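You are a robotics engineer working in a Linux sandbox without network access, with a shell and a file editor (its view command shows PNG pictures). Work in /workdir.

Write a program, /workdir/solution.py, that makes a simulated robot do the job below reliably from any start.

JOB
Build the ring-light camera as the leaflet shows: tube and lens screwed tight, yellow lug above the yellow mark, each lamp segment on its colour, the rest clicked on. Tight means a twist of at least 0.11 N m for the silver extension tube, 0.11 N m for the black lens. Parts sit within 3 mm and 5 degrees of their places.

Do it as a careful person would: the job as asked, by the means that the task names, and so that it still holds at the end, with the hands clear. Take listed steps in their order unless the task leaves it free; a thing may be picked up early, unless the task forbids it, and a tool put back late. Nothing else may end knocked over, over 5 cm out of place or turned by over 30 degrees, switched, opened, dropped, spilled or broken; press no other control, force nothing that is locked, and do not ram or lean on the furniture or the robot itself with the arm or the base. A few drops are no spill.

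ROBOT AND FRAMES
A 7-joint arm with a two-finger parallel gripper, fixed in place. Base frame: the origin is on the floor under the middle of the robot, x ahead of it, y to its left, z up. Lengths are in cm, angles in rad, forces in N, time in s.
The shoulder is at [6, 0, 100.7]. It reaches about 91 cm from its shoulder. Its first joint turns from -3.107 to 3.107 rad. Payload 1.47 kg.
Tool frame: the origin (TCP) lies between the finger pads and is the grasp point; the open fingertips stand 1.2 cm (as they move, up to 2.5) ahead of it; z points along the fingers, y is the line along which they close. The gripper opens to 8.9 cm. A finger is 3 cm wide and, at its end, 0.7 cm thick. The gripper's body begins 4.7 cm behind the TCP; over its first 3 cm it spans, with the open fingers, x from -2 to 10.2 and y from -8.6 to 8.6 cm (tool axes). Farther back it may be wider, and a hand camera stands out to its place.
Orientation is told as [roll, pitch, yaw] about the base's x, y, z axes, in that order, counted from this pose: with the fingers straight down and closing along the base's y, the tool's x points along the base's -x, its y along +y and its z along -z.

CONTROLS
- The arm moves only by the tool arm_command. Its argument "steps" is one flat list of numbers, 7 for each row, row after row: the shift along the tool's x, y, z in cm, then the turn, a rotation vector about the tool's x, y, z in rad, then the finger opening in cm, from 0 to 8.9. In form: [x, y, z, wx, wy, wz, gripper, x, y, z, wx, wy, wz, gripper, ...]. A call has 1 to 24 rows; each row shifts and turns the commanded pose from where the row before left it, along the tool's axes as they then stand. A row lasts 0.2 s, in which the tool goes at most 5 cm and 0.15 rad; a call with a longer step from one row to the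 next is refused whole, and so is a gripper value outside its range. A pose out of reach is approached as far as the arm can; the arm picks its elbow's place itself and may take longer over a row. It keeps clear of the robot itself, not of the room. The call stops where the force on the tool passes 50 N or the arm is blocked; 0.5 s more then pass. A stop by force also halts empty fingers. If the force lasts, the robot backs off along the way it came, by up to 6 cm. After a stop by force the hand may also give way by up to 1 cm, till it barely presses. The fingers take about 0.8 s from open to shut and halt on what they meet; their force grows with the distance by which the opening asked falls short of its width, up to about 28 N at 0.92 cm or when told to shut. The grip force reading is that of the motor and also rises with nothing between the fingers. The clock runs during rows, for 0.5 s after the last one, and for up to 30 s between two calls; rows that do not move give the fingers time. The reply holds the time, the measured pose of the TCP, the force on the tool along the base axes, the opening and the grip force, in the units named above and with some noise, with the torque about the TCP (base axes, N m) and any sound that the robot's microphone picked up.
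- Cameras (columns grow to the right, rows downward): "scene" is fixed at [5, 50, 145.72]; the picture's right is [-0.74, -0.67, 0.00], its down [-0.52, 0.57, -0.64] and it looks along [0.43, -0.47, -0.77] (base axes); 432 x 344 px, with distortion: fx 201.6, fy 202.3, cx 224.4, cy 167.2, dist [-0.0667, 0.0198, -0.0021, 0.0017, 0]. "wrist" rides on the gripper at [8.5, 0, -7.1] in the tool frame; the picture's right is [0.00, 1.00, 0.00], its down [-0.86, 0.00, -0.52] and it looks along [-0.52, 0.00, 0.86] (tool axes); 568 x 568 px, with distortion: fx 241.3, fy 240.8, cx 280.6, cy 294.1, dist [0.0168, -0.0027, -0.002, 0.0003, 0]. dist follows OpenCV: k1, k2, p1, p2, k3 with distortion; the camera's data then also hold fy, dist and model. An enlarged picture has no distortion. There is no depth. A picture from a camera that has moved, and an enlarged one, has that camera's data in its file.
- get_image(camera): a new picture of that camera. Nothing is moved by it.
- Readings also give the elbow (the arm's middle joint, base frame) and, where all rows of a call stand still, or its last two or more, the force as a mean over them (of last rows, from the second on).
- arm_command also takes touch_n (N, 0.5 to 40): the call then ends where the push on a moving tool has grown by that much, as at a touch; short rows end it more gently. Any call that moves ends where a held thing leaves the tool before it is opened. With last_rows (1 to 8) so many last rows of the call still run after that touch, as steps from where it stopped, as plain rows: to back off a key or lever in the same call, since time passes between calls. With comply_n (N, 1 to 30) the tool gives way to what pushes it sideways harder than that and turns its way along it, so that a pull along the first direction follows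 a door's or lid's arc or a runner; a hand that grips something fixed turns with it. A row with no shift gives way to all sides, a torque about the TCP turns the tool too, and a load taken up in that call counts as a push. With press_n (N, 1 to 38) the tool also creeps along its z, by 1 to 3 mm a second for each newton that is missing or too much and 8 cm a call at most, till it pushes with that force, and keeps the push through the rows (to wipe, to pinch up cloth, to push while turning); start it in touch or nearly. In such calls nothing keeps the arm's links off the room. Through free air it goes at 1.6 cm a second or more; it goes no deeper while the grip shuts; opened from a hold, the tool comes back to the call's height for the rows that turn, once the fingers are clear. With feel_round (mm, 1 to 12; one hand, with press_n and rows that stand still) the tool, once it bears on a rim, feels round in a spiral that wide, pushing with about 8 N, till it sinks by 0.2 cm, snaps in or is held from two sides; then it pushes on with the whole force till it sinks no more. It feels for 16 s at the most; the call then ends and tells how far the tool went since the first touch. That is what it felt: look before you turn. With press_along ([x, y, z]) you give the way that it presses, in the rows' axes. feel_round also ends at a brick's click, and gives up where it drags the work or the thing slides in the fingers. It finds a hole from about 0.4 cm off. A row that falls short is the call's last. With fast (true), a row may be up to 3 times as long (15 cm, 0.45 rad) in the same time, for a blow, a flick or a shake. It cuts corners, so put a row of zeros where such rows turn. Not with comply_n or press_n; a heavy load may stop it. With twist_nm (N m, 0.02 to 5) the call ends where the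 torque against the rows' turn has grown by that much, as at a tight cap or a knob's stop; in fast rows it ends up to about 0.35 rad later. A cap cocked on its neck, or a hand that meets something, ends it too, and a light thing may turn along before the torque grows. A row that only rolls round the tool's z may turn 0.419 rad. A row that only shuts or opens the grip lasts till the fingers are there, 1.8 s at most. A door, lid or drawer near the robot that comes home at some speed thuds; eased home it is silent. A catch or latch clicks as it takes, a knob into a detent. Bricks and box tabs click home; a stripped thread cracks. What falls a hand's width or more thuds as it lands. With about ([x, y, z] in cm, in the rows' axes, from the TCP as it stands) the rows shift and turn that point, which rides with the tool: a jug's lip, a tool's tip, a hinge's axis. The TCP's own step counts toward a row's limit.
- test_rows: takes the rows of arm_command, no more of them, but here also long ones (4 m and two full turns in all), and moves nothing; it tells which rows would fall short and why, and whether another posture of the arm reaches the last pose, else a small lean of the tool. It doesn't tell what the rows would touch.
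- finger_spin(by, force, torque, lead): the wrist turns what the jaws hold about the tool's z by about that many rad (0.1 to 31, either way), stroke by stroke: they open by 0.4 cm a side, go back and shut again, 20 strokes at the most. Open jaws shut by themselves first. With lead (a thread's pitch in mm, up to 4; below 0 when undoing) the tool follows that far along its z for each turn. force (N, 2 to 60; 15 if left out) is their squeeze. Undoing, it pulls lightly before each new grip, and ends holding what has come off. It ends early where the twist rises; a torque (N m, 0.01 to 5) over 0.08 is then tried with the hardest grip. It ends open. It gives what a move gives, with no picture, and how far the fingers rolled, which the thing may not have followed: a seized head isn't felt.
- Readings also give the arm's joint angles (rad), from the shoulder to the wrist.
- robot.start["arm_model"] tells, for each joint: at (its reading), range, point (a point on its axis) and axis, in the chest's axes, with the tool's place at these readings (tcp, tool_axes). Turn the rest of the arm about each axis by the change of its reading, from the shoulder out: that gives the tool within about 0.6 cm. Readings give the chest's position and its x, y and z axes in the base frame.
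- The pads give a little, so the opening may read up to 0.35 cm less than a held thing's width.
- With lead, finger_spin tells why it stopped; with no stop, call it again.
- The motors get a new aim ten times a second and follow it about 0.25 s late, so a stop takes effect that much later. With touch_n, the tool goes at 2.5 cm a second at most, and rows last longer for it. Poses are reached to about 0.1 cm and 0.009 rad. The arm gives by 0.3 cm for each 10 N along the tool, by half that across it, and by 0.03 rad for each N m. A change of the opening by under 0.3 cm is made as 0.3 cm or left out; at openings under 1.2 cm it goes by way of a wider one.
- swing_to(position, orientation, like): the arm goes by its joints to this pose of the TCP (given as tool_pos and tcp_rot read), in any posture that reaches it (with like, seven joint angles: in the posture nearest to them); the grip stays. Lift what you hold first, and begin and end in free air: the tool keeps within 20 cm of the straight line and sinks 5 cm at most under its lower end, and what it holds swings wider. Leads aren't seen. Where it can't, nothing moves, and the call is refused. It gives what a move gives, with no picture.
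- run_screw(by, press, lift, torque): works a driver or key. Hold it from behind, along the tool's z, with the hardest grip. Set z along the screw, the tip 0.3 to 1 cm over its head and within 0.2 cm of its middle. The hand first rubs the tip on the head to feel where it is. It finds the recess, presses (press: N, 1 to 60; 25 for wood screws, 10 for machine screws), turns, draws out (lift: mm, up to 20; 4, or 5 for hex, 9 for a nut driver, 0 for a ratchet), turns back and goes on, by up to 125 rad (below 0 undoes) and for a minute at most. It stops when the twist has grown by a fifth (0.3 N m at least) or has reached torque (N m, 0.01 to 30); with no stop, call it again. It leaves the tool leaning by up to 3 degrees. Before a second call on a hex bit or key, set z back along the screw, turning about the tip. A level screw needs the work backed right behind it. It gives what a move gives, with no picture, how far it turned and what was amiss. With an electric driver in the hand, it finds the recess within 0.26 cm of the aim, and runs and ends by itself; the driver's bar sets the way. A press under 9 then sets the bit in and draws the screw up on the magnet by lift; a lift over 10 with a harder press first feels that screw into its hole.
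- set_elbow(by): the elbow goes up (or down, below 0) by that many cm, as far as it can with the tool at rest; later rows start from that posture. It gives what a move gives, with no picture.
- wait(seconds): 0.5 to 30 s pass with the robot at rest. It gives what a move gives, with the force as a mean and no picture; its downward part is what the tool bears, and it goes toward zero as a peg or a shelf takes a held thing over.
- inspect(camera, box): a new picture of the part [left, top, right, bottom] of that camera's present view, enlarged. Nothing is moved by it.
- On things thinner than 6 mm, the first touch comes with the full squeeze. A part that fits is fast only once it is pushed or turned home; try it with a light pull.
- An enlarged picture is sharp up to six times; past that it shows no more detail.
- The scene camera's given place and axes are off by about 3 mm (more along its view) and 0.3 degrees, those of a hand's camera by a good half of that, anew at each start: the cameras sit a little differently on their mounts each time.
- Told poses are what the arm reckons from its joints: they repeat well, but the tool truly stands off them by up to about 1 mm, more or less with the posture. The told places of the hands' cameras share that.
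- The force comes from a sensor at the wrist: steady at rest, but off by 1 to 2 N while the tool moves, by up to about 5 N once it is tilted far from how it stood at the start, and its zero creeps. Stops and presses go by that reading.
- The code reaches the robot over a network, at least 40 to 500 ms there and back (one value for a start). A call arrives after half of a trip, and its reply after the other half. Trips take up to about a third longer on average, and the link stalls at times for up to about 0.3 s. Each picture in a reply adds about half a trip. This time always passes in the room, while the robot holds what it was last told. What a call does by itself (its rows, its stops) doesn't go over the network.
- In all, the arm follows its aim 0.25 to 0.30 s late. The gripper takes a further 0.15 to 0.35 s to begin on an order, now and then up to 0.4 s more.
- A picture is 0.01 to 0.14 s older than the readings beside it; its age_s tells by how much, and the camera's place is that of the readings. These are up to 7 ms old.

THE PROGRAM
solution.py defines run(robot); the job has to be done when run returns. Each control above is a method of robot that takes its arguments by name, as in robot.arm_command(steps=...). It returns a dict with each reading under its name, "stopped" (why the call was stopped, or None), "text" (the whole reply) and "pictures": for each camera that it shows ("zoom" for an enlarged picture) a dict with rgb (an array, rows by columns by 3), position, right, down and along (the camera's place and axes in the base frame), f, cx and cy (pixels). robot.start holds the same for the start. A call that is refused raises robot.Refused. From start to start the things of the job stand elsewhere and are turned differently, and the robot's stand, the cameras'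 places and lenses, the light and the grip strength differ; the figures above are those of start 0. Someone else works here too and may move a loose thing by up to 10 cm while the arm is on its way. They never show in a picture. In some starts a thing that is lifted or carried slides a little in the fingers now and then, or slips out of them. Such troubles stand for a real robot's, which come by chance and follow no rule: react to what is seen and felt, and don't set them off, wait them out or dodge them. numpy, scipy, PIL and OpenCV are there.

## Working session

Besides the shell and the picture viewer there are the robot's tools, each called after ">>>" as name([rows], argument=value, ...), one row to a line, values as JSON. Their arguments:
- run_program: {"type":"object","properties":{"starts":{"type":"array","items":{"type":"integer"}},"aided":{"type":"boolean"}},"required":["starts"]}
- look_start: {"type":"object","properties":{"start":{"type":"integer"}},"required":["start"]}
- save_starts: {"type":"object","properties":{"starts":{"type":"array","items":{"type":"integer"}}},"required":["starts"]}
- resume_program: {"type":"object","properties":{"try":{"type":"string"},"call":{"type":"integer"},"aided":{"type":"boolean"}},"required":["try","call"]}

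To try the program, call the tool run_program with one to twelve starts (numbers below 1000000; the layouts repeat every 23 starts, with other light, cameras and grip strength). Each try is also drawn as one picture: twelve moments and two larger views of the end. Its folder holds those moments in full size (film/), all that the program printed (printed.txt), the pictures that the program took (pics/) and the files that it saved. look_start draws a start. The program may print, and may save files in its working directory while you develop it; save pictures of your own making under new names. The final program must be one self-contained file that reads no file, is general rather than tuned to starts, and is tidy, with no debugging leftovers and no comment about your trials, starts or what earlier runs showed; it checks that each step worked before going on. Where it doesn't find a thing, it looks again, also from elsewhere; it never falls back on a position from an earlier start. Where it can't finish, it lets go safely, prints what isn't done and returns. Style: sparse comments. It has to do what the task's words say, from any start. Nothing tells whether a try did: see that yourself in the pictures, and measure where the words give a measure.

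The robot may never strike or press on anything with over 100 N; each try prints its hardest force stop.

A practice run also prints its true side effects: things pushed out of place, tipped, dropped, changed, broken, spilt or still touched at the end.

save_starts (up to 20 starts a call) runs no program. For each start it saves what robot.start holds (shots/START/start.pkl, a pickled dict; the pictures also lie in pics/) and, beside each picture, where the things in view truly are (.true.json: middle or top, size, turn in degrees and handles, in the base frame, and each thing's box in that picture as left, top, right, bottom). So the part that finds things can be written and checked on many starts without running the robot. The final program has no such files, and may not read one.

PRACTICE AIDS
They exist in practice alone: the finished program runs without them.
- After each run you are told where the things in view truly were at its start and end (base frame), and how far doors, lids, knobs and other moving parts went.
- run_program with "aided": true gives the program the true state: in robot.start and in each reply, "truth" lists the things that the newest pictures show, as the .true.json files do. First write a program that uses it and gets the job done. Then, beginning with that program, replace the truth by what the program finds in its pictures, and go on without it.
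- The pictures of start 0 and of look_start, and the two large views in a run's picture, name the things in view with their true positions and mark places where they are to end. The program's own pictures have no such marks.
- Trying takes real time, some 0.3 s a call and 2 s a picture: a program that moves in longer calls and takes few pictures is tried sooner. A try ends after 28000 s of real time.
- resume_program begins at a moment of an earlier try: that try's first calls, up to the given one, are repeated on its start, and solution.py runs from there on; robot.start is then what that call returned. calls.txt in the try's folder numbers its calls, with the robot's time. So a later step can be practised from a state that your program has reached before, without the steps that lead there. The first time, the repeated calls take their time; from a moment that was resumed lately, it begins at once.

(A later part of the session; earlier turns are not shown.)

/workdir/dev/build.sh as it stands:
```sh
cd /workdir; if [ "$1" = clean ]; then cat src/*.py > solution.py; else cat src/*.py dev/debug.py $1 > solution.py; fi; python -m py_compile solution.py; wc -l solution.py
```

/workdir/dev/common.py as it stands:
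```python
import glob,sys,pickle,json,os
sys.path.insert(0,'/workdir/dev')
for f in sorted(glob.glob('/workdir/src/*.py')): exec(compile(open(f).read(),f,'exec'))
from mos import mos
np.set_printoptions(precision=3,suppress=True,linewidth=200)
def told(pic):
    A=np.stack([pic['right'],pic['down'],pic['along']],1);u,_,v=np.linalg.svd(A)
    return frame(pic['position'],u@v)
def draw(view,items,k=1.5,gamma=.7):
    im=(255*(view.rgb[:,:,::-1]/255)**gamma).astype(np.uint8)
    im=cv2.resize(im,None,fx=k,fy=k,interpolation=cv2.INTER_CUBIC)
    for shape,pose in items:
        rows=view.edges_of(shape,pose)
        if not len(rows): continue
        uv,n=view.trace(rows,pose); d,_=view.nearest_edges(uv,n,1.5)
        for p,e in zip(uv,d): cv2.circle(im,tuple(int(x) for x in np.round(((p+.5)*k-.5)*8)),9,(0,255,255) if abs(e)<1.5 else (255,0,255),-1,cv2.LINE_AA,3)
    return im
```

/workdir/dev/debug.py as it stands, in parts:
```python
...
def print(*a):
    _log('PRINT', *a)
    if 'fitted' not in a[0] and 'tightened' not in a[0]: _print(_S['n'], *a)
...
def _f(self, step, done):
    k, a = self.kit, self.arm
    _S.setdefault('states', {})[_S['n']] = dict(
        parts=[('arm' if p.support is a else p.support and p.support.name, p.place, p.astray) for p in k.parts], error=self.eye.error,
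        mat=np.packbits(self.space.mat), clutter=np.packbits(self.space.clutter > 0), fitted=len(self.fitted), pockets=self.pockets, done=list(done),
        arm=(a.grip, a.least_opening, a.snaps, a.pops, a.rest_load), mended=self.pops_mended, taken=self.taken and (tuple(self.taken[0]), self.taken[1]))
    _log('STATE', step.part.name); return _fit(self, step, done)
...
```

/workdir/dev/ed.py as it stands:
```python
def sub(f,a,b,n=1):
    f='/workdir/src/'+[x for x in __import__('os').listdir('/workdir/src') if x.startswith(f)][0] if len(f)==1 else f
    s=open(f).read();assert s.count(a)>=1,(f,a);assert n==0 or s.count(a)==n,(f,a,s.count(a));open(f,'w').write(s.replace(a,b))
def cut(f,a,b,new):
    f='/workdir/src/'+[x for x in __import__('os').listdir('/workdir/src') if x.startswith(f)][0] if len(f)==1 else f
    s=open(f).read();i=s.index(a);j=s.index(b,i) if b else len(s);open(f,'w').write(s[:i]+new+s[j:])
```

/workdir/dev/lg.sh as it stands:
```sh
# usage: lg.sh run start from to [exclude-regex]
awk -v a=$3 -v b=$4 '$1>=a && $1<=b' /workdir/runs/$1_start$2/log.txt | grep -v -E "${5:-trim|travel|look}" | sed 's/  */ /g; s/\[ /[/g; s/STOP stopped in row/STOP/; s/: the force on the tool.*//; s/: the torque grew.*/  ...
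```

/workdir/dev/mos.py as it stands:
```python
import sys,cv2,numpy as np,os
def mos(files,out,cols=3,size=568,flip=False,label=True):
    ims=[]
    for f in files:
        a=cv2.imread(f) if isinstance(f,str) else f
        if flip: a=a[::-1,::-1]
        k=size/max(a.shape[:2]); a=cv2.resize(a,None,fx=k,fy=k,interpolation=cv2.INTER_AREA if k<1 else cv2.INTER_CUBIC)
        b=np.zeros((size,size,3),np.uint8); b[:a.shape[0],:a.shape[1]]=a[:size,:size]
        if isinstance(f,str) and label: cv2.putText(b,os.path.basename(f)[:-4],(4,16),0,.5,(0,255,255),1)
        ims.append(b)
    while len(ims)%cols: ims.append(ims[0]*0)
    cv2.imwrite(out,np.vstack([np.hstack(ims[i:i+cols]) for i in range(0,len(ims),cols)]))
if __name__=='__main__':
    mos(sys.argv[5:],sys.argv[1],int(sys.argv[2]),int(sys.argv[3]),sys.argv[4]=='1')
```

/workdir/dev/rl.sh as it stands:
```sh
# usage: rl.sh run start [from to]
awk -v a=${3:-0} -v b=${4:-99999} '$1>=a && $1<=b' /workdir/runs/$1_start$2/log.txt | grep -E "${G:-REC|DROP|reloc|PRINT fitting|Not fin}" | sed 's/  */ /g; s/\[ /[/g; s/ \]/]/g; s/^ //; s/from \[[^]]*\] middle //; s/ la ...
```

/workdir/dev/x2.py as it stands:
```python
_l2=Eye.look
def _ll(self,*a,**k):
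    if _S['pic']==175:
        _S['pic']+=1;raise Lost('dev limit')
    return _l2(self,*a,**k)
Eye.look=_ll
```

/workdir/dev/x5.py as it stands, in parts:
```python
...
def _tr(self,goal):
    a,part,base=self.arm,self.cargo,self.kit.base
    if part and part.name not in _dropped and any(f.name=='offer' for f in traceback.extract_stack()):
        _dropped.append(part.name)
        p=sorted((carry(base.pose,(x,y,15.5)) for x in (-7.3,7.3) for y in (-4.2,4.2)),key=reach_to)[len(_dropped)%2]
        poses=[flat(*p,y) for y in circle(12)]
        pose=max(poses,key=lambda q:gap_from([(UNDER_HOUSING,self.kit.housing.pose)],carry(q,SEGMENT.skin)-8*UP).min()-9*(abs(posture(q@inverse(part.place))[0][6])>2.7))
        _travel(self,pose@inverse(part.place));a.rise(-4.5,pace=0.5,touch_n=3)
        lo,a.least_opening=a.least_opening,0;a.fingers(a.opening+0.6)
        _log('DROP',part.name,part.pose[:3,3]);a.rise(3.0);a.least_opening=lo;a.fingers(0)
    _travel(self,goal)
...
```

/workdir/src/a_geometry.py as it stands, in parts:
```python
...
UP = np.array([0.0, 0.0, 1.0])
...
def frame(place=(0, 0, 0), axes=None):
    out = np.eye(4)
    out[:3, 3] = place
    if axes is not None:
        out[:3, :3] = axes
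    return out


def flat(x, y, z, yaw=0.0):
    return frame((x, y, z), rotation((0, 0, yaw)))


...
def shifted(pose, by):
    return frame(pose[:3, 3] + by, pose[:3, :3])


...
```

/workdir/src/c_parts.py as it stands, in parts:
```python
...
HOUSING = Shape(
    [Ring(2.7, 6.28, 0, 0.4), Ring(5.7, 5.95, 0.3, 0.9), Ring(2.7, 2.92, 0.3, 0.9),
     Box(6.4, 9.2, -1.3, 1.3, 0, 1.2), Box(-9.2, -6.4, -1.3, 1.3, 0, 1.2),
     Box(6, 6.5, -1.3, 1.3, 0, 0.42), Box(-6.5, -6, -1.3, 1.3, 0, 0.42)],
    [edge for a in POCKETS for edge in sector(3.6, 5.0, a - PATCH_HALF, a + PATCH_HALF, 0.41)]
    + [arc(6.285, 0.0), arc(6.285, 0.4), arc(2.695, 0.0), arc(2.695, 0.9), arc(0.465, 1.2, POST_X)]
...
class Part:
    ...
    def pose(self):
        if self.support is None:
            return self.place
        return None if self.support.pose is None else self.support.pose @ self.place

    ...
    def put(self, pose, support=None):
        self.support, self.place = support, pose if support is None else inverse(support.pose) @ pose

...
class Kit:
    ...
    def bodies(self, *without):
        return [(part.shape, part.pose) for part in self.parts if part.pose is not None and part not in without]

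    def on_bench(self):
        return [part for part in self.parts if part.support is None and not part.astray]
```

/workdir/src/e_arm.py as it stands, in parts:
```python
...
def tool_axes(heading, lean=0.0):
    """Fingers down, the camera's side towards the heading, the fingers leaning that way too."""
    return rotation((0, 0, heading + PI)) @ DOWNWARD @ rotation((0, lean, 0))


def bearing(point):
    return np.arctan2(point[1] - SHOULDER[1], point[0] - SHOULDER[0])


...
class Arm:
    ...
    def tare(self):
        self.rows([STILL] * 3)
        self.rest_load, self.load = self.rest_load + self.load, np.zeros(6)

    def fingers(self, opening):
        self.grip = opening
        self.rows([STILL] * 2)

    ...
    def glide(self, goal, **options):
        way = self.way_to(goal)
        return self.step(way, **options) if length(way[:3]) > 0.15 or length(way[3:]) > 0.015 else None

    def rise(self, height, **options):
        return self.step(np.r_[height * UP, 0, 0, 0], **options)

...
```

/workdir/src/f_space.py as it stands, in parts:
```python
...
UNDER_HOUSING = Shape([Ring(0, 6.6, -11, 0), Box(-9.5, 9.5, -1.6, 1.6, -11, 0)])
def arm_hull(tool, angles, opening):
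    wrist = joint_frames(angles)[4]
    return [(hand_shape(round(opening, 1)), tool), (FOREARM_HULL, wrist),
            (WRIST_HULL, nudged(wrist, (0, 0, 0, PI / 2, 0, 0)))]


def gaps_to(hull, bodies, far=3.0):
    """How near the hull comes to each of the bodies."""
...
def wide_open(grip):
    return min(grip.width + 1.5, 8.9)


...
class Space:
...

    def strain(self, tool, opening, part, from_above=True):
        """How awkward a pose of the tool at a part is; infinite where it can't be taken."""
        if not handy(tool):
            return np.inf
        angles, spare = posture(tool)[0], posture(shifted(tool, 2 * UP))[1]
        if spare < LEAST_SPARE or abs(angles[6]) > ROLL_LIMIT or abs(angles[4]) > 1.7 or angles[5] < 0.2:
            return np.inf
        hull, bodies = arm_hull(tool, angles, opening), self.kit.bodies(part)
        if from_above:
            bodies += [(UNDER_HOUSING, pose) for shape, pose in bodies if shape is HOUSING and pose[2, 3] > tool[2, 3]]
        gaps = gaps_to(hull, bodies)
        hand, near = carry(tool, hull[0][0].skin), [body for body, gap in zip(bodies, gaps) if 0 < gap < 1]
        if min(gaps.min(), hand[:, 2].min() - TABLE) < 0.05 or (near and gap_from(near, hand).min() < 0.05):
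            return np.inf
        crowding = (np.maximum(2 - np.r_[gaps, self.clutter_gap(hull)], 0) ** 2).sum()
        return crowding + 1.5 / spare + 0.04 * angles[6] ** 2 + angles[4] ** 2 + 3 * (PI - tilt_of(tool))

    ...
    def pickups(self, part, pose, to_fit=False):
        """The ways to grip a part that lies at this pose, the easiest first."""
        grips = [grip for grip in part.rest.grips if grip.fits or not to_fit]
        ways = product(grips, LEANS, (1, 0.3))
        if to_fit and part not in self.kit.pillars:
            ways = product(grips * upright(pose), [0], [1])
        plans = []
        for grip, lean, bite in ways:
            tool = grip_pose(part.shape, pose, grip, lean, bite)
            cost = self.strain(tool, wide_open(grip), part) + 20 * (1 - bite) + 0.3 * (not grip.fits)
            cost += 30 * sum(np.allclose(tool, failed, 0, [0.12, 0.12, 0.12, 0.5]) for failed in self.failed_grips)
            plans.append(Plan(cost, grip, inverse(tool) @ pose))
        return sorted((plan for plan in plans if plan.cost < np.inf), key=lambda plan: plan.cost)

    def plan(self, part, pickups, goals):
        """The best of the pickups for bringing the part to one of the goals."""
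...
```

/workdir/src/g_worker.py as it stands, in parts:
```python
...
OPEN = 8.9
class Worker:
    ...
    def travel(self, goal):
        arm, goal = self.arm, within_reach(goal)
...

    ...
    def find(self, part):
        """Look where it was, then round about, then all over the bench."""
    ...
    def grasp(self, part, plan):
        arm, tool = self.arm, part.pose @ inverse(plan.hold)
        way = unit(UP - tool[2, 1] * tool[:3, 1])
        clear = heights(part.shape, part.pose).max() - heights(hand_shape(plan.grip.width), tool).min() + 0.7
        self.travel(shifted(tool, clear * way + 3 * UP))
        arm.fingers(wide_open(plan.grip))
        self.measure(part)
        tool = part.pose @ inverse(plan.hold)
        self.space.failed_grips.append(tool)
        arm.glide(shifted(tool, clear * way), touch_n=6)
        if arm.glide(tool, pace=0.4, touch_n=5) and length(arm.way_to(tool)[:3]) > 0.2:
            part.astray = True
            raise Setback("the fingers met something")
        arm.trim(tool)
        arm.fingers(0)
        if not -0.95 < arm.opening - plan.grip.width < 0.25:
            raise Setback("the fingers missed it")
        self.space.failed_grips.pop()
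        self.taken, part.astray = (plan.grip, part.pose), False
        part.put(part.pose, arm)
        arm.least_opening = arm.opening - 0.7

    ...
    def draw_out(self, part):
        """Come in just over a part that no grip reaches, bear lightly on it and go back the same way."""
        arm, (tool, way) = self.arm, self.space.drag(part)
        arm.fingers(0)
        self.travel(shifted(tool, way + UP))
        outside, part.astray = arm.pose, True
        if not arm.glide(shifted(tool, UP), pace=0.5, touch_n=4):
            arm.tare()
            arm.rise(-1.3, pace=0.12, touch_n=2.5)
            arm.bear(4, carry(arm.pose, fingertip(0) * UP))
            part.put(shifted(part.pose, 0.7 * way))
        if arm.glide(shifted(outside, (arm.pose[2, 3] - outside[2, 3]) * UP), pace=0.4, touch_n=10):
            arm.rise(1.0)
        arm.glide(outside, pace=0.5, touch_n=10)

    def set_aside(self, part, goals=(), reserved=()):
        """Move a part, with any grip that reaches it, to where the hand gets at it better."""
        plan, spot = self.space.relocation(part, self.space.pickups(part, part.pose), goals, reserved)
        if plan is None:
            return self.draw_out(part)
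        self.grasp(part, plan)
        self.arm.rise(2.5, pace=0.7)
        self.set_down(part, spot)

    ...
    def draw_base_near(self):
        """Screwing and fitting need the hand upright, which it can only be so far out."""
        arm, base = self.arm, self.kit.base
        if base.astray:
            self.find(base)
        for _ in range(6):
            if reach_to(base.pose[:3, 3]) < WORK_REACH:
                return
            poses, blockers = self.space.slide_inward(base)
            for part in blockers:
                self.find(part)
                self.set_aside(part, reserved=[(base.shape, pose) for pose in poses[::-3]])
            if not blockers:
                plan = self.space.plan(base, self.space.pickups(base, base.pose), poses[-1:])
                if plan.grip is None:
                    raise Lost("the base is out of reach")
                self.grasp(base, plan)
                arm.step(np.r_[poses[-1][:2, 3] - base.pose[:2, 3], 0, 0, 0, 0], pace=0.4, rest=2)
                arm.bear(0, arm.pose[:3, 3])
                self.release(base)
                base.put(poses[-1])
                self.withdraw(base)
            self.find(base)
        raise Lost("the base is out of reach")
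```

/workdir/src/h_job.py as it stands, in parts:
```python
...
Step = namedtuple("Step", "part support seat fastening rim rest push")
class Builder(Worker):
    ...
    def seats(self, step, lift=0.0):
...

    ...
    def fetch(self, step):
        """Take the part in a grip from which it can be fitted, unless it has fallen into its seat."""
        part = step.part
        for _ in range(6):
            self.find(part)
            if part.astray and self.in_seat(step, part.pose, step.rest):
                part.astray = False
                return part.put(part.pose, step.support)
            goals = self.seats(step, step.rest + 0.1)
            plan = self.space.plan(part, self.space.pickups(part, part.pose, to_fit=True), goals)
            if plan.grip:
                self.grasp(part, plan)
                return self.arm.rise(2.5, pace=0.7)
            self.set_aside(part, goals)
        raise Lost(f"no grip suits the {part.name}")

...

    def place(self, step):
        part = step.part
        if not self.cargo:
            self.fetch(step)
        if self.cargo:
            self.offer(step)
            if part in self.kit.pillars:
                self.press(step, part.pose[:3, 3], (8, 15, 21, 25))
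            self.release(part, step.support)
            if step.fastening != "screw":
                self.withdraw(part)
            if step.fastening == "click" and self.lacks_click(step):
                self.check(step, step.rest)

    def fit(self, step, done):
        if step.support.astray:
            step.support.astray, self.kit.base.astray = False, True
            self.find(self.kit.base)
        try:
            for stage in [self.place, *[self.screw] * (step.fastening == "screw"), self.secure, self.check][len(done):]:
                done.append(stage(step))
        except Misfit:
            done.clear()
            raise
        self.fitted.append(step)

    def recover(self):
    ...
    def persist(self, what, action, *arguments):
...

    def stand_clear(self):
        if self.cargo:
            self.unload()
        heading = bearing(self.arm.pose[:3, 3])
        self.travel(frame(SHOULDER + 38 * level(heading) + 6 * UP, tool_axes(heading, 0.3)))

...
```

```bash
cd /workdir/dev && python - <<'E'
from ed import *
sub('g','''        self.travel(shifted(tool, clear * way + 3 * UP))
        arm.fingers(wide_open(plan.grip))
''','''        arm.fingers(wide_open(plan.grip))
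        self.travel(shifted(tool, clear * way + 3 * UP))
''')
sub('f','''        hull, bodies = arm_hull(tool, angles, opening), self.kit.bodies(part)
        if from_above:
            bodies += [(UNDER_HOUSING, pose) for shape, pose in bodies if shape is HOUSING and pose[2, 3] > tool[2, 3]]
''','''        hull, bodies = arm_hull(tool, angles, opening), self.kit.bodies(part) + self.roofed(part, tool) * from_above
''')
sub('f','''    def strain(self''','''    def roofed(self, part, pose):
        """The room under a housing that is higher than the pose; there is no way straight up from it."""
        housing = self.kit.housing
        return [(UNDER_HOUSING, housing.pose)] if part is not housing and housing.pose[2, 3] > pose[2, 3] + 2 else []

    def strain(self''')
sub('f','''        grips = [grip for grip in part.rest.grips if grip.fits or not to_fit]
''','''        if gaps_to(self.roofed(part, pose), [(part.shape, pose)]).min() < 0.3:
            return []
        grips = [grip for grip in part.rest.grips if grip.fits or not to_fit]
''')
sub('h','''            if plan.grip:
                self.grasp(part, plan)
''','''            if plan.grip:
                if part is self.kit.diffuser and part in self.kit.on_bench():
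                    self.check_loose_parts()
                self.grasp(part, plan)
''')
sub('h','''    def place(self, step):''','''    def check_loose_parts(self):
        """Before the diffuser hides them, see that the segments and the housing have stayed in their seats."""
        middle = self.kit.housing.middle
        self.arm.fingers(OPEN)
        self.travel(frame(middle + 7 * UP, tool_axes(bearing(middle))))
        for step in [step for step in reversed(self.fitted) if not step.fastening]:
            self.fitted.remove(step)
            self.persist(f"checking the {step.part.name}", self.fit, step, [self.place, self.secure])

    def place(self, step):''')
sub('h','''            for stage in [self.place, *[self.screw] * (step.fastening == "screw"), self.secure, self.check][len(done):]:
                done.append(stage(step))
''','''            for stage in [self.place, *[self.screw] * (step.fastening == "screw"), self.secure, self.check][len(done):]:
                stage(step)
                done.append(stage)
''')
sub('h','''    def stand_clear(self):
''','''    def stand_clear(self):
        self.recover()
''')
sub('/workdir/dev/debug.py','done=list(done)','done=[None] * len(done)')
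E
grep -n "fitted.remove" ../src/*; python - <<'E'
from common import *
k=Kit();a=Step(k.camera,k.base,flat(0,0,1),None,1,1,1);b=Step(k.tube,k.base,flat(0,0,1),None,1,1,1);L=[a,b];L.remove(b);print(len(L))
E
W=110 sh lg.sh 050 74 582 590 "look|PRINT|travel"; W=110 sh lg.sh 050 74 707 715 "look|PRINT|travel"
```

```text
../src/h_job.py:232:            self.fitted.remove(step)
1
582 set_aside.draw_out.fingers [48.18 13.29 94.93] W [0 0 0 2 -5 3] op 0.0 q7 -0.00 
585 set_aside.draw_out.glide [48.89 21.36 80.5 ] W [0 0 0 -1 -6 2] op 0.0 q7 -2.08 
586 set_aside.draw_out.tare [48.88 21.35 80.52] W [0 0 0 0 -7 2] op 0.0 q7 -2.08 
587 set_aside.draw_out.rise [48.98 21.39 79.42] W [0 0 0 -1 3 0] op 0.0 q7 -2.04 STOP 11
588 set_aside.draw_out.bear [48.91 21.34 79.44] W [1 0 3 1 3 1] op 0.0 q7 -2.03 
589 set_aside.draw_out.glide [41.79 21.3 79.31] W [0 0 0 -5 3 -1] op 0.0 q7 -1.82 
590 set_aside.draw_out.glide [41.82 21.31 80.4 ] W [0 0 0 -1 4 0] op 0.0 q7 -1.92 
707 set_aside.draw_out.fingers [54.26 2. 95.04] W [0 0 0 -3 -1 0] op 0.0 q7 0.00 
709 set_aside.draw_out.glide [56.73 10.99 80.58] W [0 0 0 0 -3 1] op 0.0 q7 1.73 
710 set_aside.draw_out.tare [56.74 10.96 80.63] W [0 0 0 1 -4 2] op 0.0 q7 1.73 
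711 set_aside.draw_out.rise [56.75 10.93 79.43] W [0 0 2 -3 2 -1] op 0.0 q7 1.70 
712 set_aside.draw_out.bear [56.73 10.92 79.42] W [0 0 4 -5 2 0] op 0.0 q7 1.70 
713 set_aside.draw_out.glide [54.88 4.2 79.25] W [0 0 0 -2 2 0] op 0.0 q7 1.52 
714 set_aside.draw_out.glide [54.87 4.18 80.55] W [0 0 0 -1 4 -1] op 0.0 q7 1.54 
```

```bash
cd /workdir/dev && python - <<'E'
from ed import *
cut('g','''        outside, part.astray = arm.pose, True''','''    def set_aside(self''','''        outside, part.astray = arm.pose, True
        if not arm.glide(shifted(tool, UP), pace=0.5, touch_n=4):
            arm.tare()
            arm.rise(-1.3, pace=0.12, touch_n=2.5)
            arm.glide(shifted(arm.pose, way), pace=0.3, press_n=4, press_along=(-arm.pose[2, :3]).tolist())
            arm.rise(outside[2, 3] - arm.pose[2, 3], pace=0.5, touch_n=4)
            part.put(shifted(part.pose, 0.6 * way))
        arm.glide(outside, pace=0.5, touch_n=4)

''')
E
cd ..; sh dev/build.sh "dev/x2.py dev/x5.py dev/state.py"
```

```text
1896 solution.py
```

>>> resume_program(try="045_start72", call=413, aided=true)

```text
start 72: the program ran to its end; ended at 1761 s after 498 calls; force stops 1, the hardest at 50 N; side effects: none; picture: runs/051_start72/film.png
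truly, at the start (base frame, cm): camera base middle [52.3, 4.2, 75.4], turned -83.0 degrees; ring housing middle [50.7, -15.4, 74.6], turned 174.0 degrees; white lamp segment middle [43.9, -28.2, 74.5], turned -93.0 degrees; blue lamp segment middle [52.3, -36.7, 74.5], turned 59.0 degrees; red lamp segment middle [65.1, 5.6, 74.5], turned 160.0 degrees; green lamp segment middle [37.6, 5.2, 74.5], turned 127.0 degrees; blue camera middle [47.7, 26.7, 76.2], turned -109.0 degrees; silver extension tube middle [37.1, 15.5, 75.2], turned -114.0 degrees; black lens middle [41.2, 24.3, 76.3], turned 170.0 degrees; brass-rimmed filter middle [46.2, 45.4, 74.6], turned -59.0 degrees; pillar middle [57.6, 25.5, 80.9], turned -90.0 degrees; pillar middle [57.6, 20.5, 80.9], turned -90.0 degrees; white diffuser ring middle [59.6, 45.2, 74.8], turned 124.0 degrees
truly, at the end (base frame, cm): camera base middle [52.3, 4.2, 75.4], turned -83.0 degrees; ring housing middle [52.3, 4.3, 87.2], turned -83.0 degrees; white lamp segment middle [55.4, 1.9, 87.5], turned -38.0 degrees; blue lamp segment middle [54.7, 7.4, 87.5], turned 52.0 degrees; red lamp segment middle [49.2, 6.7, 87.5], turned 142.0 degrees; green lamp segment middle [37.6, 5.2, 74.5], turned 127.0 degrees; blue camera middle [52.3, 4.2, 78.0], turned 97.0 degrees; brass-rimmed filter middle [52.3, 4.2, 86.4], turned -111.0 degrees; pillar middle [51.3, 12.0, 81.9], turned -53.0 degrees; pillar middle [53.3, -3.5, 81.9], turned 158.0 degrees; white diffuser ring middle [59.6, 45.2, 74.8], turned 124.0 degrees
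433 fitting the white lamp segment: it slipped out of the fingers
512 white lamp segment: done
530 fitting the blue lamp segment: it slipped out of the fingers
552 fitting the blue lamp segment: it slipped out of the fingers
629 blue lamp segment: done
671 fitting the red lamp segment: it slipped out of the fingers
825 fitting the red lamp segment: it slipped out of the fingers
907 red lamp segment: done
910 Not done: fitting the diffuser, fitting the green lamp segment.
calls 910 t 1760.5
```

```bash
cd /workdir; sh dev/rl.sh 051 72 | cut -c1-100; grep draw_out runs/051_start72/log.txt | grep -v travel | sed 's/  */ /g' | cut -d' ' -f2,4- | cut -c1-100 | head -16
```

```text
431 DROP white [49.22 -3.65 86.26]
433 white: it slipped out of the fingers
444 REC white [49.24 -3.45 76.16] tilt 0 q 0.86 8.0s
444 RELOC None
444 ## drag relocation lean -20 way [-4.95 -4.95]
461 REC white [46.41 -6.37 74.59] tilt 1 q 0.88 10.3s
461 RELOC lean -20 -> -20, tilt 0 -> 0 at [43.5 -9.5] cost 2.8
528 DROP blue [47.27 10.99 86.79]
530 blue: it slipped out of the fingers
541 REC blue [47.14 11.6 76.24] tilt 1 q 0.89 8.7s
541 RELOC lean -38 -> -38, tilt 0 -> 0 at [43.5 19.] cost 8.2
552 blue: it slipped out of the fingers
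563 REC blue [46.82 11.21 76.2] tilt 0 q 0.86 7.9s
563 RELOC None
563 ## drag relocation lean -20 way [-6.06 3.5]
582 REC blue [43.53 12.32 74.57] tilt 0 q 0.89 9.1s
582 RELOC lean -20 -> -20, tilt 0 -> 0 at [40.5 16.] cost 6.5
632 RELOC lean 31 -> 31, tilt 0 -> 0 at [66. 8.5] cost 2.6
669 DROP red [49.21 -3.56 87.93]
671 red: it slipped out of the fingers
682 REC red [50.29 -6.42 76.05] tilt 92 q 0.42 7.7s
691 REC red [50.62 -7.99 76.01] tilt 91 q 0.68 8.8s
691 RELOC None
691 ## drag relocation lean -20 way [-3.5 -6.06]
709 REC red [50.36 -8.88 75.87] tilt 98 q 0.00 11.8s
727 REC red [50.52 -7.99 76.06] tilt 90 q 0.66 8.9s
736 REC red [50.51 -7.99 76.05] tilt 91 q 0.68 10.1s
736 RELOC None
736 ## drag relocation lean -20 way [-3.5 -6.06]
754 REC red [49.71 -8.72 74.82] tilt 106 q 0.00 9.4s
772 REC red [50.3 -8.07 76.09] tilt 90 q 0.78 8.9s
772 RELOC None
772 ## drag relocation lean 0 way [-3.5 -6.06]
789 REC red [49.42 -8.66 76.27] tilt 87 q 0.17 11.4s
807 REC red [49.99 -8.24 76.04] tilt 90 q 0.64 9.2s
816 REC red [50.02 -8.24 76.03] tilt 90 q 0.65 8.4s
816 RELOC lean -29 -> 60, tilt 90 -> 0 at [52.5 -15.5] cost 5.6
825 red: it slipped out of the fingers
837 REC red [50. -7.85 76.18] tilt 91 q 0.65 8.5s
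846 REC red [50. -7.85 76.18] tilt 91 q 0.68 9.7s
846 RELOC lean -27 -> 61, tilt 91 -> 0 at [45. -15.5] cost 22.2
875 REC red [44.69 -15.27 74.57] tilt 0 q 0.94 9.1s
445 set_aside.draw_out.fingers [ 43.5 -11.19 94.94] W [ 0 0 2 0 -1 0] op 0.0 q7 0.01 
447 set_aside.draw_out.glide [48.41 -2.17 80.58] W [ 0 0 2 -2 2 -1] op 0.0 q7 1.60 
448 set_aside.draw_out.tare [48.37 -2.19 80.56] W [ 0 0 2 -1 3 -1] op 0.0 q7 1.60 
449 set_aside.draw_out.rise [48.39 -2.13 79.47] W [ 0 0 0 -2 6 2] op 0.0 q7 1.56 STOP stopped in row
450 set_aside.draw_out.glide [43.44 -7.07 77.31] W [ 0 0 -1 -1 1 2] op 0.0 q7 1.28 
451 set_aside.draw_out.rise [43.45 -7.09 80.57] W [ 0 0 0 -1 1 0] op 0.0 q7 1.43 
564 set_aside.draw_out.fingers [44.46 2.54 94.97] W [ 0 1 0 -5 0 0] op 0.0 q7 0.00 
567 set_aside.draw_out.glide [47.1 10.86 80.6 ] W [ 0 1 0 -9 -4 0] op 0.0 q7 -1.63 
568 set_aside.draw_out.tare [47.07 10.89 80.6 ] W [ 0 1 0 -11 -3 -1] op 0.0 q7 -1.63 
569 set_aside.draw_out.rise [47.1 10.87 79.49] W [0 0 0 5 0 1] op 0.0 q7 -1.58 STOP stopped in row 1
570 set_aside.draw_out.glide [45.04 11.92 79.29] W [ 0 0 0 6 -3 1] op 0.0 q7 -1.51 STOP stopped in r
571 set_aside.draw_out.rise [45.05 11.9 80.71] W [ 0 0 0 3 -2 1] op 0.0 q7 -1.58 
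572 set_aside.draw_out.glide [41.09 14.51 80.57] W [ 0 0 0 6 -1 2] op 0.0 q7 -1.47 
692 set_aside.draw_out.fingers [ 44.13 -13.69 94.92] W [ 0 0 0 -5 -7 -2] op 0.0 q7 0.00 
694 set_aside.draw_out.glide [50.68 -8.89 80.51] W [ 0 0 3 2 1 -2] op 0.0 q7 0.92 
695 set_aside.draw_out.tare [50.69 -8.89 80.51] W [ 0 -1 3 5 0 -2] op 0.0 q7 0.92 
```

```bash
cd /workdir; grep STOP runs/051_start72/log.txt | grep -v "changed by as much" | sed 's/  */ /g' | cut -d' ' -f2,4- | cut -c1-200;  W=100 sh dev/lg.sh 051 72 547 552 "look|PRINT"; W=100 sh dev/lg.sh 051 72 696 699 "look|PRINT"
```

```text
552 _tr.travel.glide [47.27 11.43 92.84] W [ 0 0 0 -6 -7 1] op 4.39 q7 -1.33 HEARD thud STOP stopped in row 6: the held thing left the tool; the commanded pose is now the measured one
570 set_aside.draw_out.glide [45.04 11.92 79.29] W [ 0 0 0 6 -3 1] op 0.0 q7 -1.51 STOP stopped in row 10: the force on the tool passed its limit at 50 N (the readings are from after the stop); the 
547 set_aside.grasp.glide [47.32 11.37 79.75] W [0 1 0 -7 -6 0] op 8.87 q7 -0.83 
548 set_aside.grasp.glide [47.27 11.59 78.14] W [0 1 0 -9 -6 -1] op 8.87 q7 -0.75 
549 set_aside.grasp.trim [47.28 11.41 78.11] W [0 1 0 -7 -6 -1] op 8.87 q7 -0.77 
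550 set_aside.grasp.fingers [47.27 11.37 78.14] W [0 1 1 -7 -7 -1] op 7.21 q7 -0.77 
551 fetch.set_aside.rise [47.26 11.4 80.64] W [0 1 0 -10 -3 -4] op 7.21 q7 -0.87 
552 _tr.travel.glide [47.27 11.43 92.84] W [0 0 0 -6 -7 1] op 4.39 q7 -1.33 HEARD thud STOP 6: the h
696 set_aside.draw_out.rise [50.66 -8.84 80.51] W [0 1 -3 -7 -3 -2] op 0.0 q7 0.92 STOP 3
697 set_aside.draw_out.glide [47.27 -14.64 76.84] W [1 7 4 8 -2 -1] op 0.0 q7 0.74 
698 set_aside.draw_out.rise [47.02 -14.96 79.89] W [0 1 -3 -6 -2 0] op 0.0 q7 0.78 
699 set_aside.draw_out.glide [47.12 -14.88 80.21] W [0 1 -3 -4 -2 -1] op 0.0 q7 0.80 
```

```bash
cd /workdir/dev && python - <<'E'
from ed import *
sub('g','pace=0.3, press_n=4, press_along','pace=0.2, touch_n=9, press_n=3, press_along')
sub('/workdir/dev/x5.py',"if part and part.name not in _dropped","if part and len(_dropped)<2 and part.name not in _dropped")
E
python res.py 045_72:413:5 045_74:451:5; cd ..; sh dev/build.sh "dev/x2.py dev/x5.py dev/state.py"
```

```text
1896 solution.py
```

>>> resume_program(try="045_start74", call=451, aided=true)

```text
start 74: the program ran to its end; ended at 1219 s after 361 calls; force stops 0; side effects: none; picture: runs/052_start74/film.png
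truly, at the start (base frame, cm): camera base middle [56.5, 19.5, 75.4], turned -54.0 degrees; ring housing middle [78.9, 8.9, 74.6], turned -53.0 degrees; white lamp segment middle [62.1, -8.3, 74.5], turned 43.0 degrees; blue lamp segment middle [66.9, 2.1, 74.5], turned 166.0 degrees; red lamp segment middle [53.9, 1.5, 74.5], turned -88.0 degrees; green lamp segment middle [74.1, -5.2, 74.5], turned 15.0 degrees; blue camera middle [45.9, 13.2, 76.2], turned 42.0 degrees; silver extension tube middle [38.7, 28.1, 75.2], turned -115.0 degrees; black lens middle [37.4, 20.9, 76.3], turned -35.0 degrees; brass-rimmed filter middle [56.7, 37.6, 74.6], turned -10.0 degrees; pillar middle [43.9, 37.6, 80.9], turned -45.0 degrees; pillar middle [47.4, 34.0, 80.9], turned -45.0 degrees; white diffuser ring middle [35.9, 47.8, 74.8], turned -36.0 degrees
truly, at the end (base frame, cm): camera base middle [56.5, 19.5, 75.4], turned -54.0 degrees; ring housing middle [56.5, 19.5, 87.2], turned -54.0 degrees; blue camera middle [56.5, 19.5, 78.0], turned 36.0 degrees; silver extension tube middle [56.5, 19.5, 81.0], turned 165.0 degrees; black lens middle [56.5, 19.5, 84.1], turned -58.0 degrees; brass-rimmed filter middle [56.5, 19.5, 86.4], turned 144.0 degrees; pillar middle [51.9, 25.7, 81.9], turned -113.0 degrees; pillar middle [61.1, 13.2, 81.9], turned -54.0 degrees; white diffuser ring middle [56.5, 19.5, 87.8], turned -119.0 degrees
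469 fitting the white lamp segment: it slipped out of the fingers
506 fitting the white lamp segment: it slipped out of the fingers
525 fitting the white lamp segment: the fingers missed it
553 white lamp segment: done
571 fitting the blue lamp segment: it slipped out of the fingers
691 blue lamp segment: done
723 red lamp segment: done
750 green lamp segment: done
809 diffuser: done
812 The ring-light camera is built.
calls 812 t 1219.0
```

```bash
cd /workdir; sh dev/rl.sh 052 74 | cut -c1-100; grep draw_out.glide runs/052_start74/log.txt | sed 's/  */ /g' | cut -d' ' -f2,5- | cut -c1-100 | head -8; grep "FIT check" runs/052_start74/log.txt | sed 's/  */ /g' | cut -d' ' -f2,6- | cut -c1-100 | tail -9
```

```text
467 DROP white [57.38 11.05 86.87]
469 white: it slipped out of the fingers
480 REC white [57.24 10.88 76.19] tilt 1 q 0.81 8.3s
480 RELOC None
480 ## drag relocation lean -30 way [-1.81 -6.76]
498 REC white [55.26 5.97 74.59] tilt 0 q 0.88 8.8s
498 RELOC lean -30 -> -30, tilt 0 -> 0 at [46.5 5.5] cost 5.8
506 white: it slipped out of the fingers
518 REC white [55.85 5.93 74.6] tilt 0 q 0.89 11.9s
518 RELOC lean -38 -> -38, tilt 0 -> 0 at [46.5 7.] cost 5.9
525 white: the fingers missed it
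569 DROP blue [48.69 22.78 86.85]
571 blue: it slipped out of the fingers
582 REC blue [48.41 22.71 76.16] tilt 1 q 0.85 10.6s
582 RELOC None
582 ## drag relocation lean -20 way [-7. 0.]
600 REC blue [44.76 22.64 75.32] tilt 33 q 0.95 10.5s
600 RELOC None
600 ## drag relocation lean 0 way [-6.76 -1.81]
618 REC blue [43.75 22.03 76.2] tilt 178 q 0.27 9.7s
636 REC blue [44.5 22.22 74.6] tilt 0 q 0.89 10.2s
636 RELOC lean -10 -> -10, tilt 0 -> 0 at [40.5 20.5] cost 5.4
483 [58.56 10.14 80.6 ] W [ 0 0 1 2 -4 2] op 0.0 q7 0.93 
486 [56.7 3.18 77.33] W [ 0 0 0 5 -1 0] op 0.0 q7 0.77 
488 [56.73 3.42 80.69] W [0 0 0 1 1 0] op 0.0 q7 0.83 
586 [48.91 21.15 80.52] W [ 0 0 0 -4 -3 1] op 0.0 q7 -2.12 
589 [42.08 21.16 77.12] W [ 0 -1 0 5 2 0] op 0.0 q7 -1.68 
603 [43.82 23.88 79.25] W [ 0 0 0 -2 3 -4] op 0.0 q7 -1.03 
606 [37.23 22.23 76.43] W [ 3 0 4 -6 -8 6] op 0.0 q7 -0.96 
608 [36.98 22.01 79.24] W [ 0 0 0 2 -2 -1] op 0.0 q7 -0.94 
723 SEGMENT [52.64 20.12 87.09] 171.1 d [-0.04 -0.03 0.05] [-0.2 0. 0. ] q 0.90 0.1s
750 SEGMENT [55.91 15.65 87.07] -99.0 d [-0.03 0.03 0.04] [-0.1 0.2 -0.2] q 0.88 0.1s
758 SEGMENT [55.92 15.64 87.09] -99.0 d [-0.02 0.04 0.06] [-0. -0. -0.2] q 0.89 0.1s
760 SEGMENT [52.66 20.11 87.08] 171.1 d [-0.07 -0.02 0.05] [ 0. -0.3 -0.2] q 0.92 0.1s
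762 SEGMENT [57.07 23.35 87.08] 81.8 d [-0.04 -0.01 0.05] [0. 0.3 0.5] q 0.90 0.1s
764 SEGMENT [60.37 18.87 87.08] -8.8 d [ 0.02 -0.04 0.05] [ 0.3 0.4 -0.1] q 0.83 0.1s
766 HOUSING [56.48 19.48 86.62] -53.8 d [ 0.03 0.05 -0.05] [-0.5 0. -0.1] q 0.84 0.2s
796 DIFFUSER [56.51 19.46 87.16] -84.0 d [ 0.03 0.02 -0.21] [-0.1 0.2 0. ] q 0.93 0.2s
809 DIFFUSER [56.46 19.51 87.04] -84.0 d [-0.03 -0.03 -0.03] [-0.1 0.2 -0. ] q 0.99 0.2s
```

```bash
cd /workdir/dev && python - <<'E'
from ed import *
sub('f','0.3 * (not grip.fits)','0.6 * grip.width * (not grip.fits)')
sub('h','''        for _ in range(6):
            self.find(part)''','''        for _ in range(9):
            self.find(part)''')
E
cat > x6.py <<'E'
# ---- the white segment is left askew without the program knowing
_fit6=Builder.fit
def _f6(self,step,done):
    if step.part.name.startswith('white') and not _S.get('askew'):
        _S['askew']=1;self.place(step._replace(seat=flat(0,0,0.4,0.13)@step.seat));step.part.put(self.seats(step)[0],step.support);self.fitted.append(step)
    else:_fit6(self,step,done)
Builder.fit=_f6
E
cd ..; sh dev/build.sh "dev/x2.py dev/x6.py dev/state.py"
```

```text
1874 solution.py
```

>>> resume_program(try="045_start74", call=451, aided=true)

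```text
start 74: the program ran to its end; ended at 1023 s after 266 calls; force stops 0; side effects: none; picture: runs/053_start74/film.png
truly, at the start (base frame, cm): camera base middle [56.5, 19.5, 75.4], turned -54.0 degrees; ring housing middle [78.9, 8.9, 74.6], turned -53.0 degrees; white lamp segment middle [62.1, -8.3, 74.5], turned 43.0 degrees; blue lamp segment middle [66.9, 2.1, 74.5], turned 166.0 degrees; red lamp segment middle [53.9, 1.5, 74.5], turned -88.0 degrees; green lamp segment middle [74.1, -5.2, 74.5], turned 15.0 degrees; blue camera middle [45.9, 13.2, 76.2], turned 42.0 degrees; silver extension tube middle [38.7, 28.1, 75.2], turned -115.0 degrees; black lens middle [37.4, 20.9, 76.3], turned -35.0 degrees; brass-rimmed filter middle [56.7, 37.6, 74.6], turned -10.0 degrees; pillar middle [43.9, 37.6, 80.9], turned -45.0 degrees; pillar middle [47.4, 34.0, 80.9], turned -45.0 degrees; white diffuser ring middle [35.9, 47.8, 74.8], turned -36.0 degrees
truly, at the end (base frame, cm): camera base middle [56.5, 19.5, 75.4], turned -54.0 degrees; ring housing middle [56.4, 19.5, 87.2], turned -54.0 degrees; blue camera middle [56.5, 19.5, 78.0], turned 36.0 degrees; silver extension tube middle [56.5, 19.5, 81.0], turned 165.0 degrees; black lens middle [56.5, 19.5, 84.1], turned -58.0 degrees; brass-rimmed filter middle [56.5, 19.5, 86.4], turned 144.0 degrees; pillar middle [51.9, 25.7, 81.9], turned -114.0 degrees; pillar middle [61.1, 13.2, 81.9], turned -54.0 degrees; white diffuser ring middle [56.4, 19.5, 87.8], turned -119.0 degrees
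476 white lamp segment: done
514 blue lamp segment: done
545 red lamp segment: done
570 green lamp segment: done
593 checking the white lamp segment: it doesn't sit in its place
714 diffuser: done
717 The ring-light camera is built.
calls 717 t 1022.5
```

```bash
cd /workdir; sh dev/rl.sh 053 74 | cut -c1-100; grep "FIT check" runs/053_start74/log.txt | sed 's/  */ /g' | cut -d' ' -f2,6- | cut -c1-100 | tail -8
```

```text
604 REC white [60.25 19.17 87.89] tilt 7 q 0.73 13.1s
614 REC white [60.26 19.16 87.91] tilt 7 q 0.73 12.9s
614 RELOC lean 22 -> 17, tilt 7 -> 0 at [37.5 19.] cost 6.3
581 SEGMENT [56.92 23.39 87.05] 81.1 d [0.05 0.09 0.02] [ 0.2 -0. 0. ] q 0.86 0.1s
583 SEGMENT [60.23 19.2 87.41] -2.4 d [-0.1 0.36 0.38] [5. 4.4 6.3] q 0.88 0.8s
588 SEGMENT [60.21 19.24 87.41] -2.4 d [-0.1 0.36 0.41] [4.9 4.3 6.3] q 0.89 0.9s
593 SEGMENT [60.24 19.15 87.44] -2.1 d [-0.08 0.31 0.41] [4.4 4.2 6.6] q 0.87 0.5s
663 SEGMENT [60.27 19.04 87.06] -6.1 d [0.05 0.14 0.06] [-0. 0.1 2.5] q 0.80 0.9s
665 HOUSING [56.3 19.48 86.59] -53.5 d [-0.08 -0.09 -0.08] [-0.1 -0.1 0.1] q 0.76 2.3s
701 DIFFUSER [56.32 19.5 87.18] -84.0 d [-0.06 -0.02 -0.18] [-0.1 0.2 0. ] q 0.93 0.2s
714 DIFFUSER [56.38 19.47 87.06] -84.0 d [-0.02 0.04 -0. ] [-0.1 0.2 -0. ] q 0.98 0.2s
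```

```bash
cd /workdir; cp -r src old/src5; awk 'length>120{print FILENAME": "FNR": "length}' src/*.py; sh dev/build.sh dev/x2.py
```

```text
1846 solution.py
```

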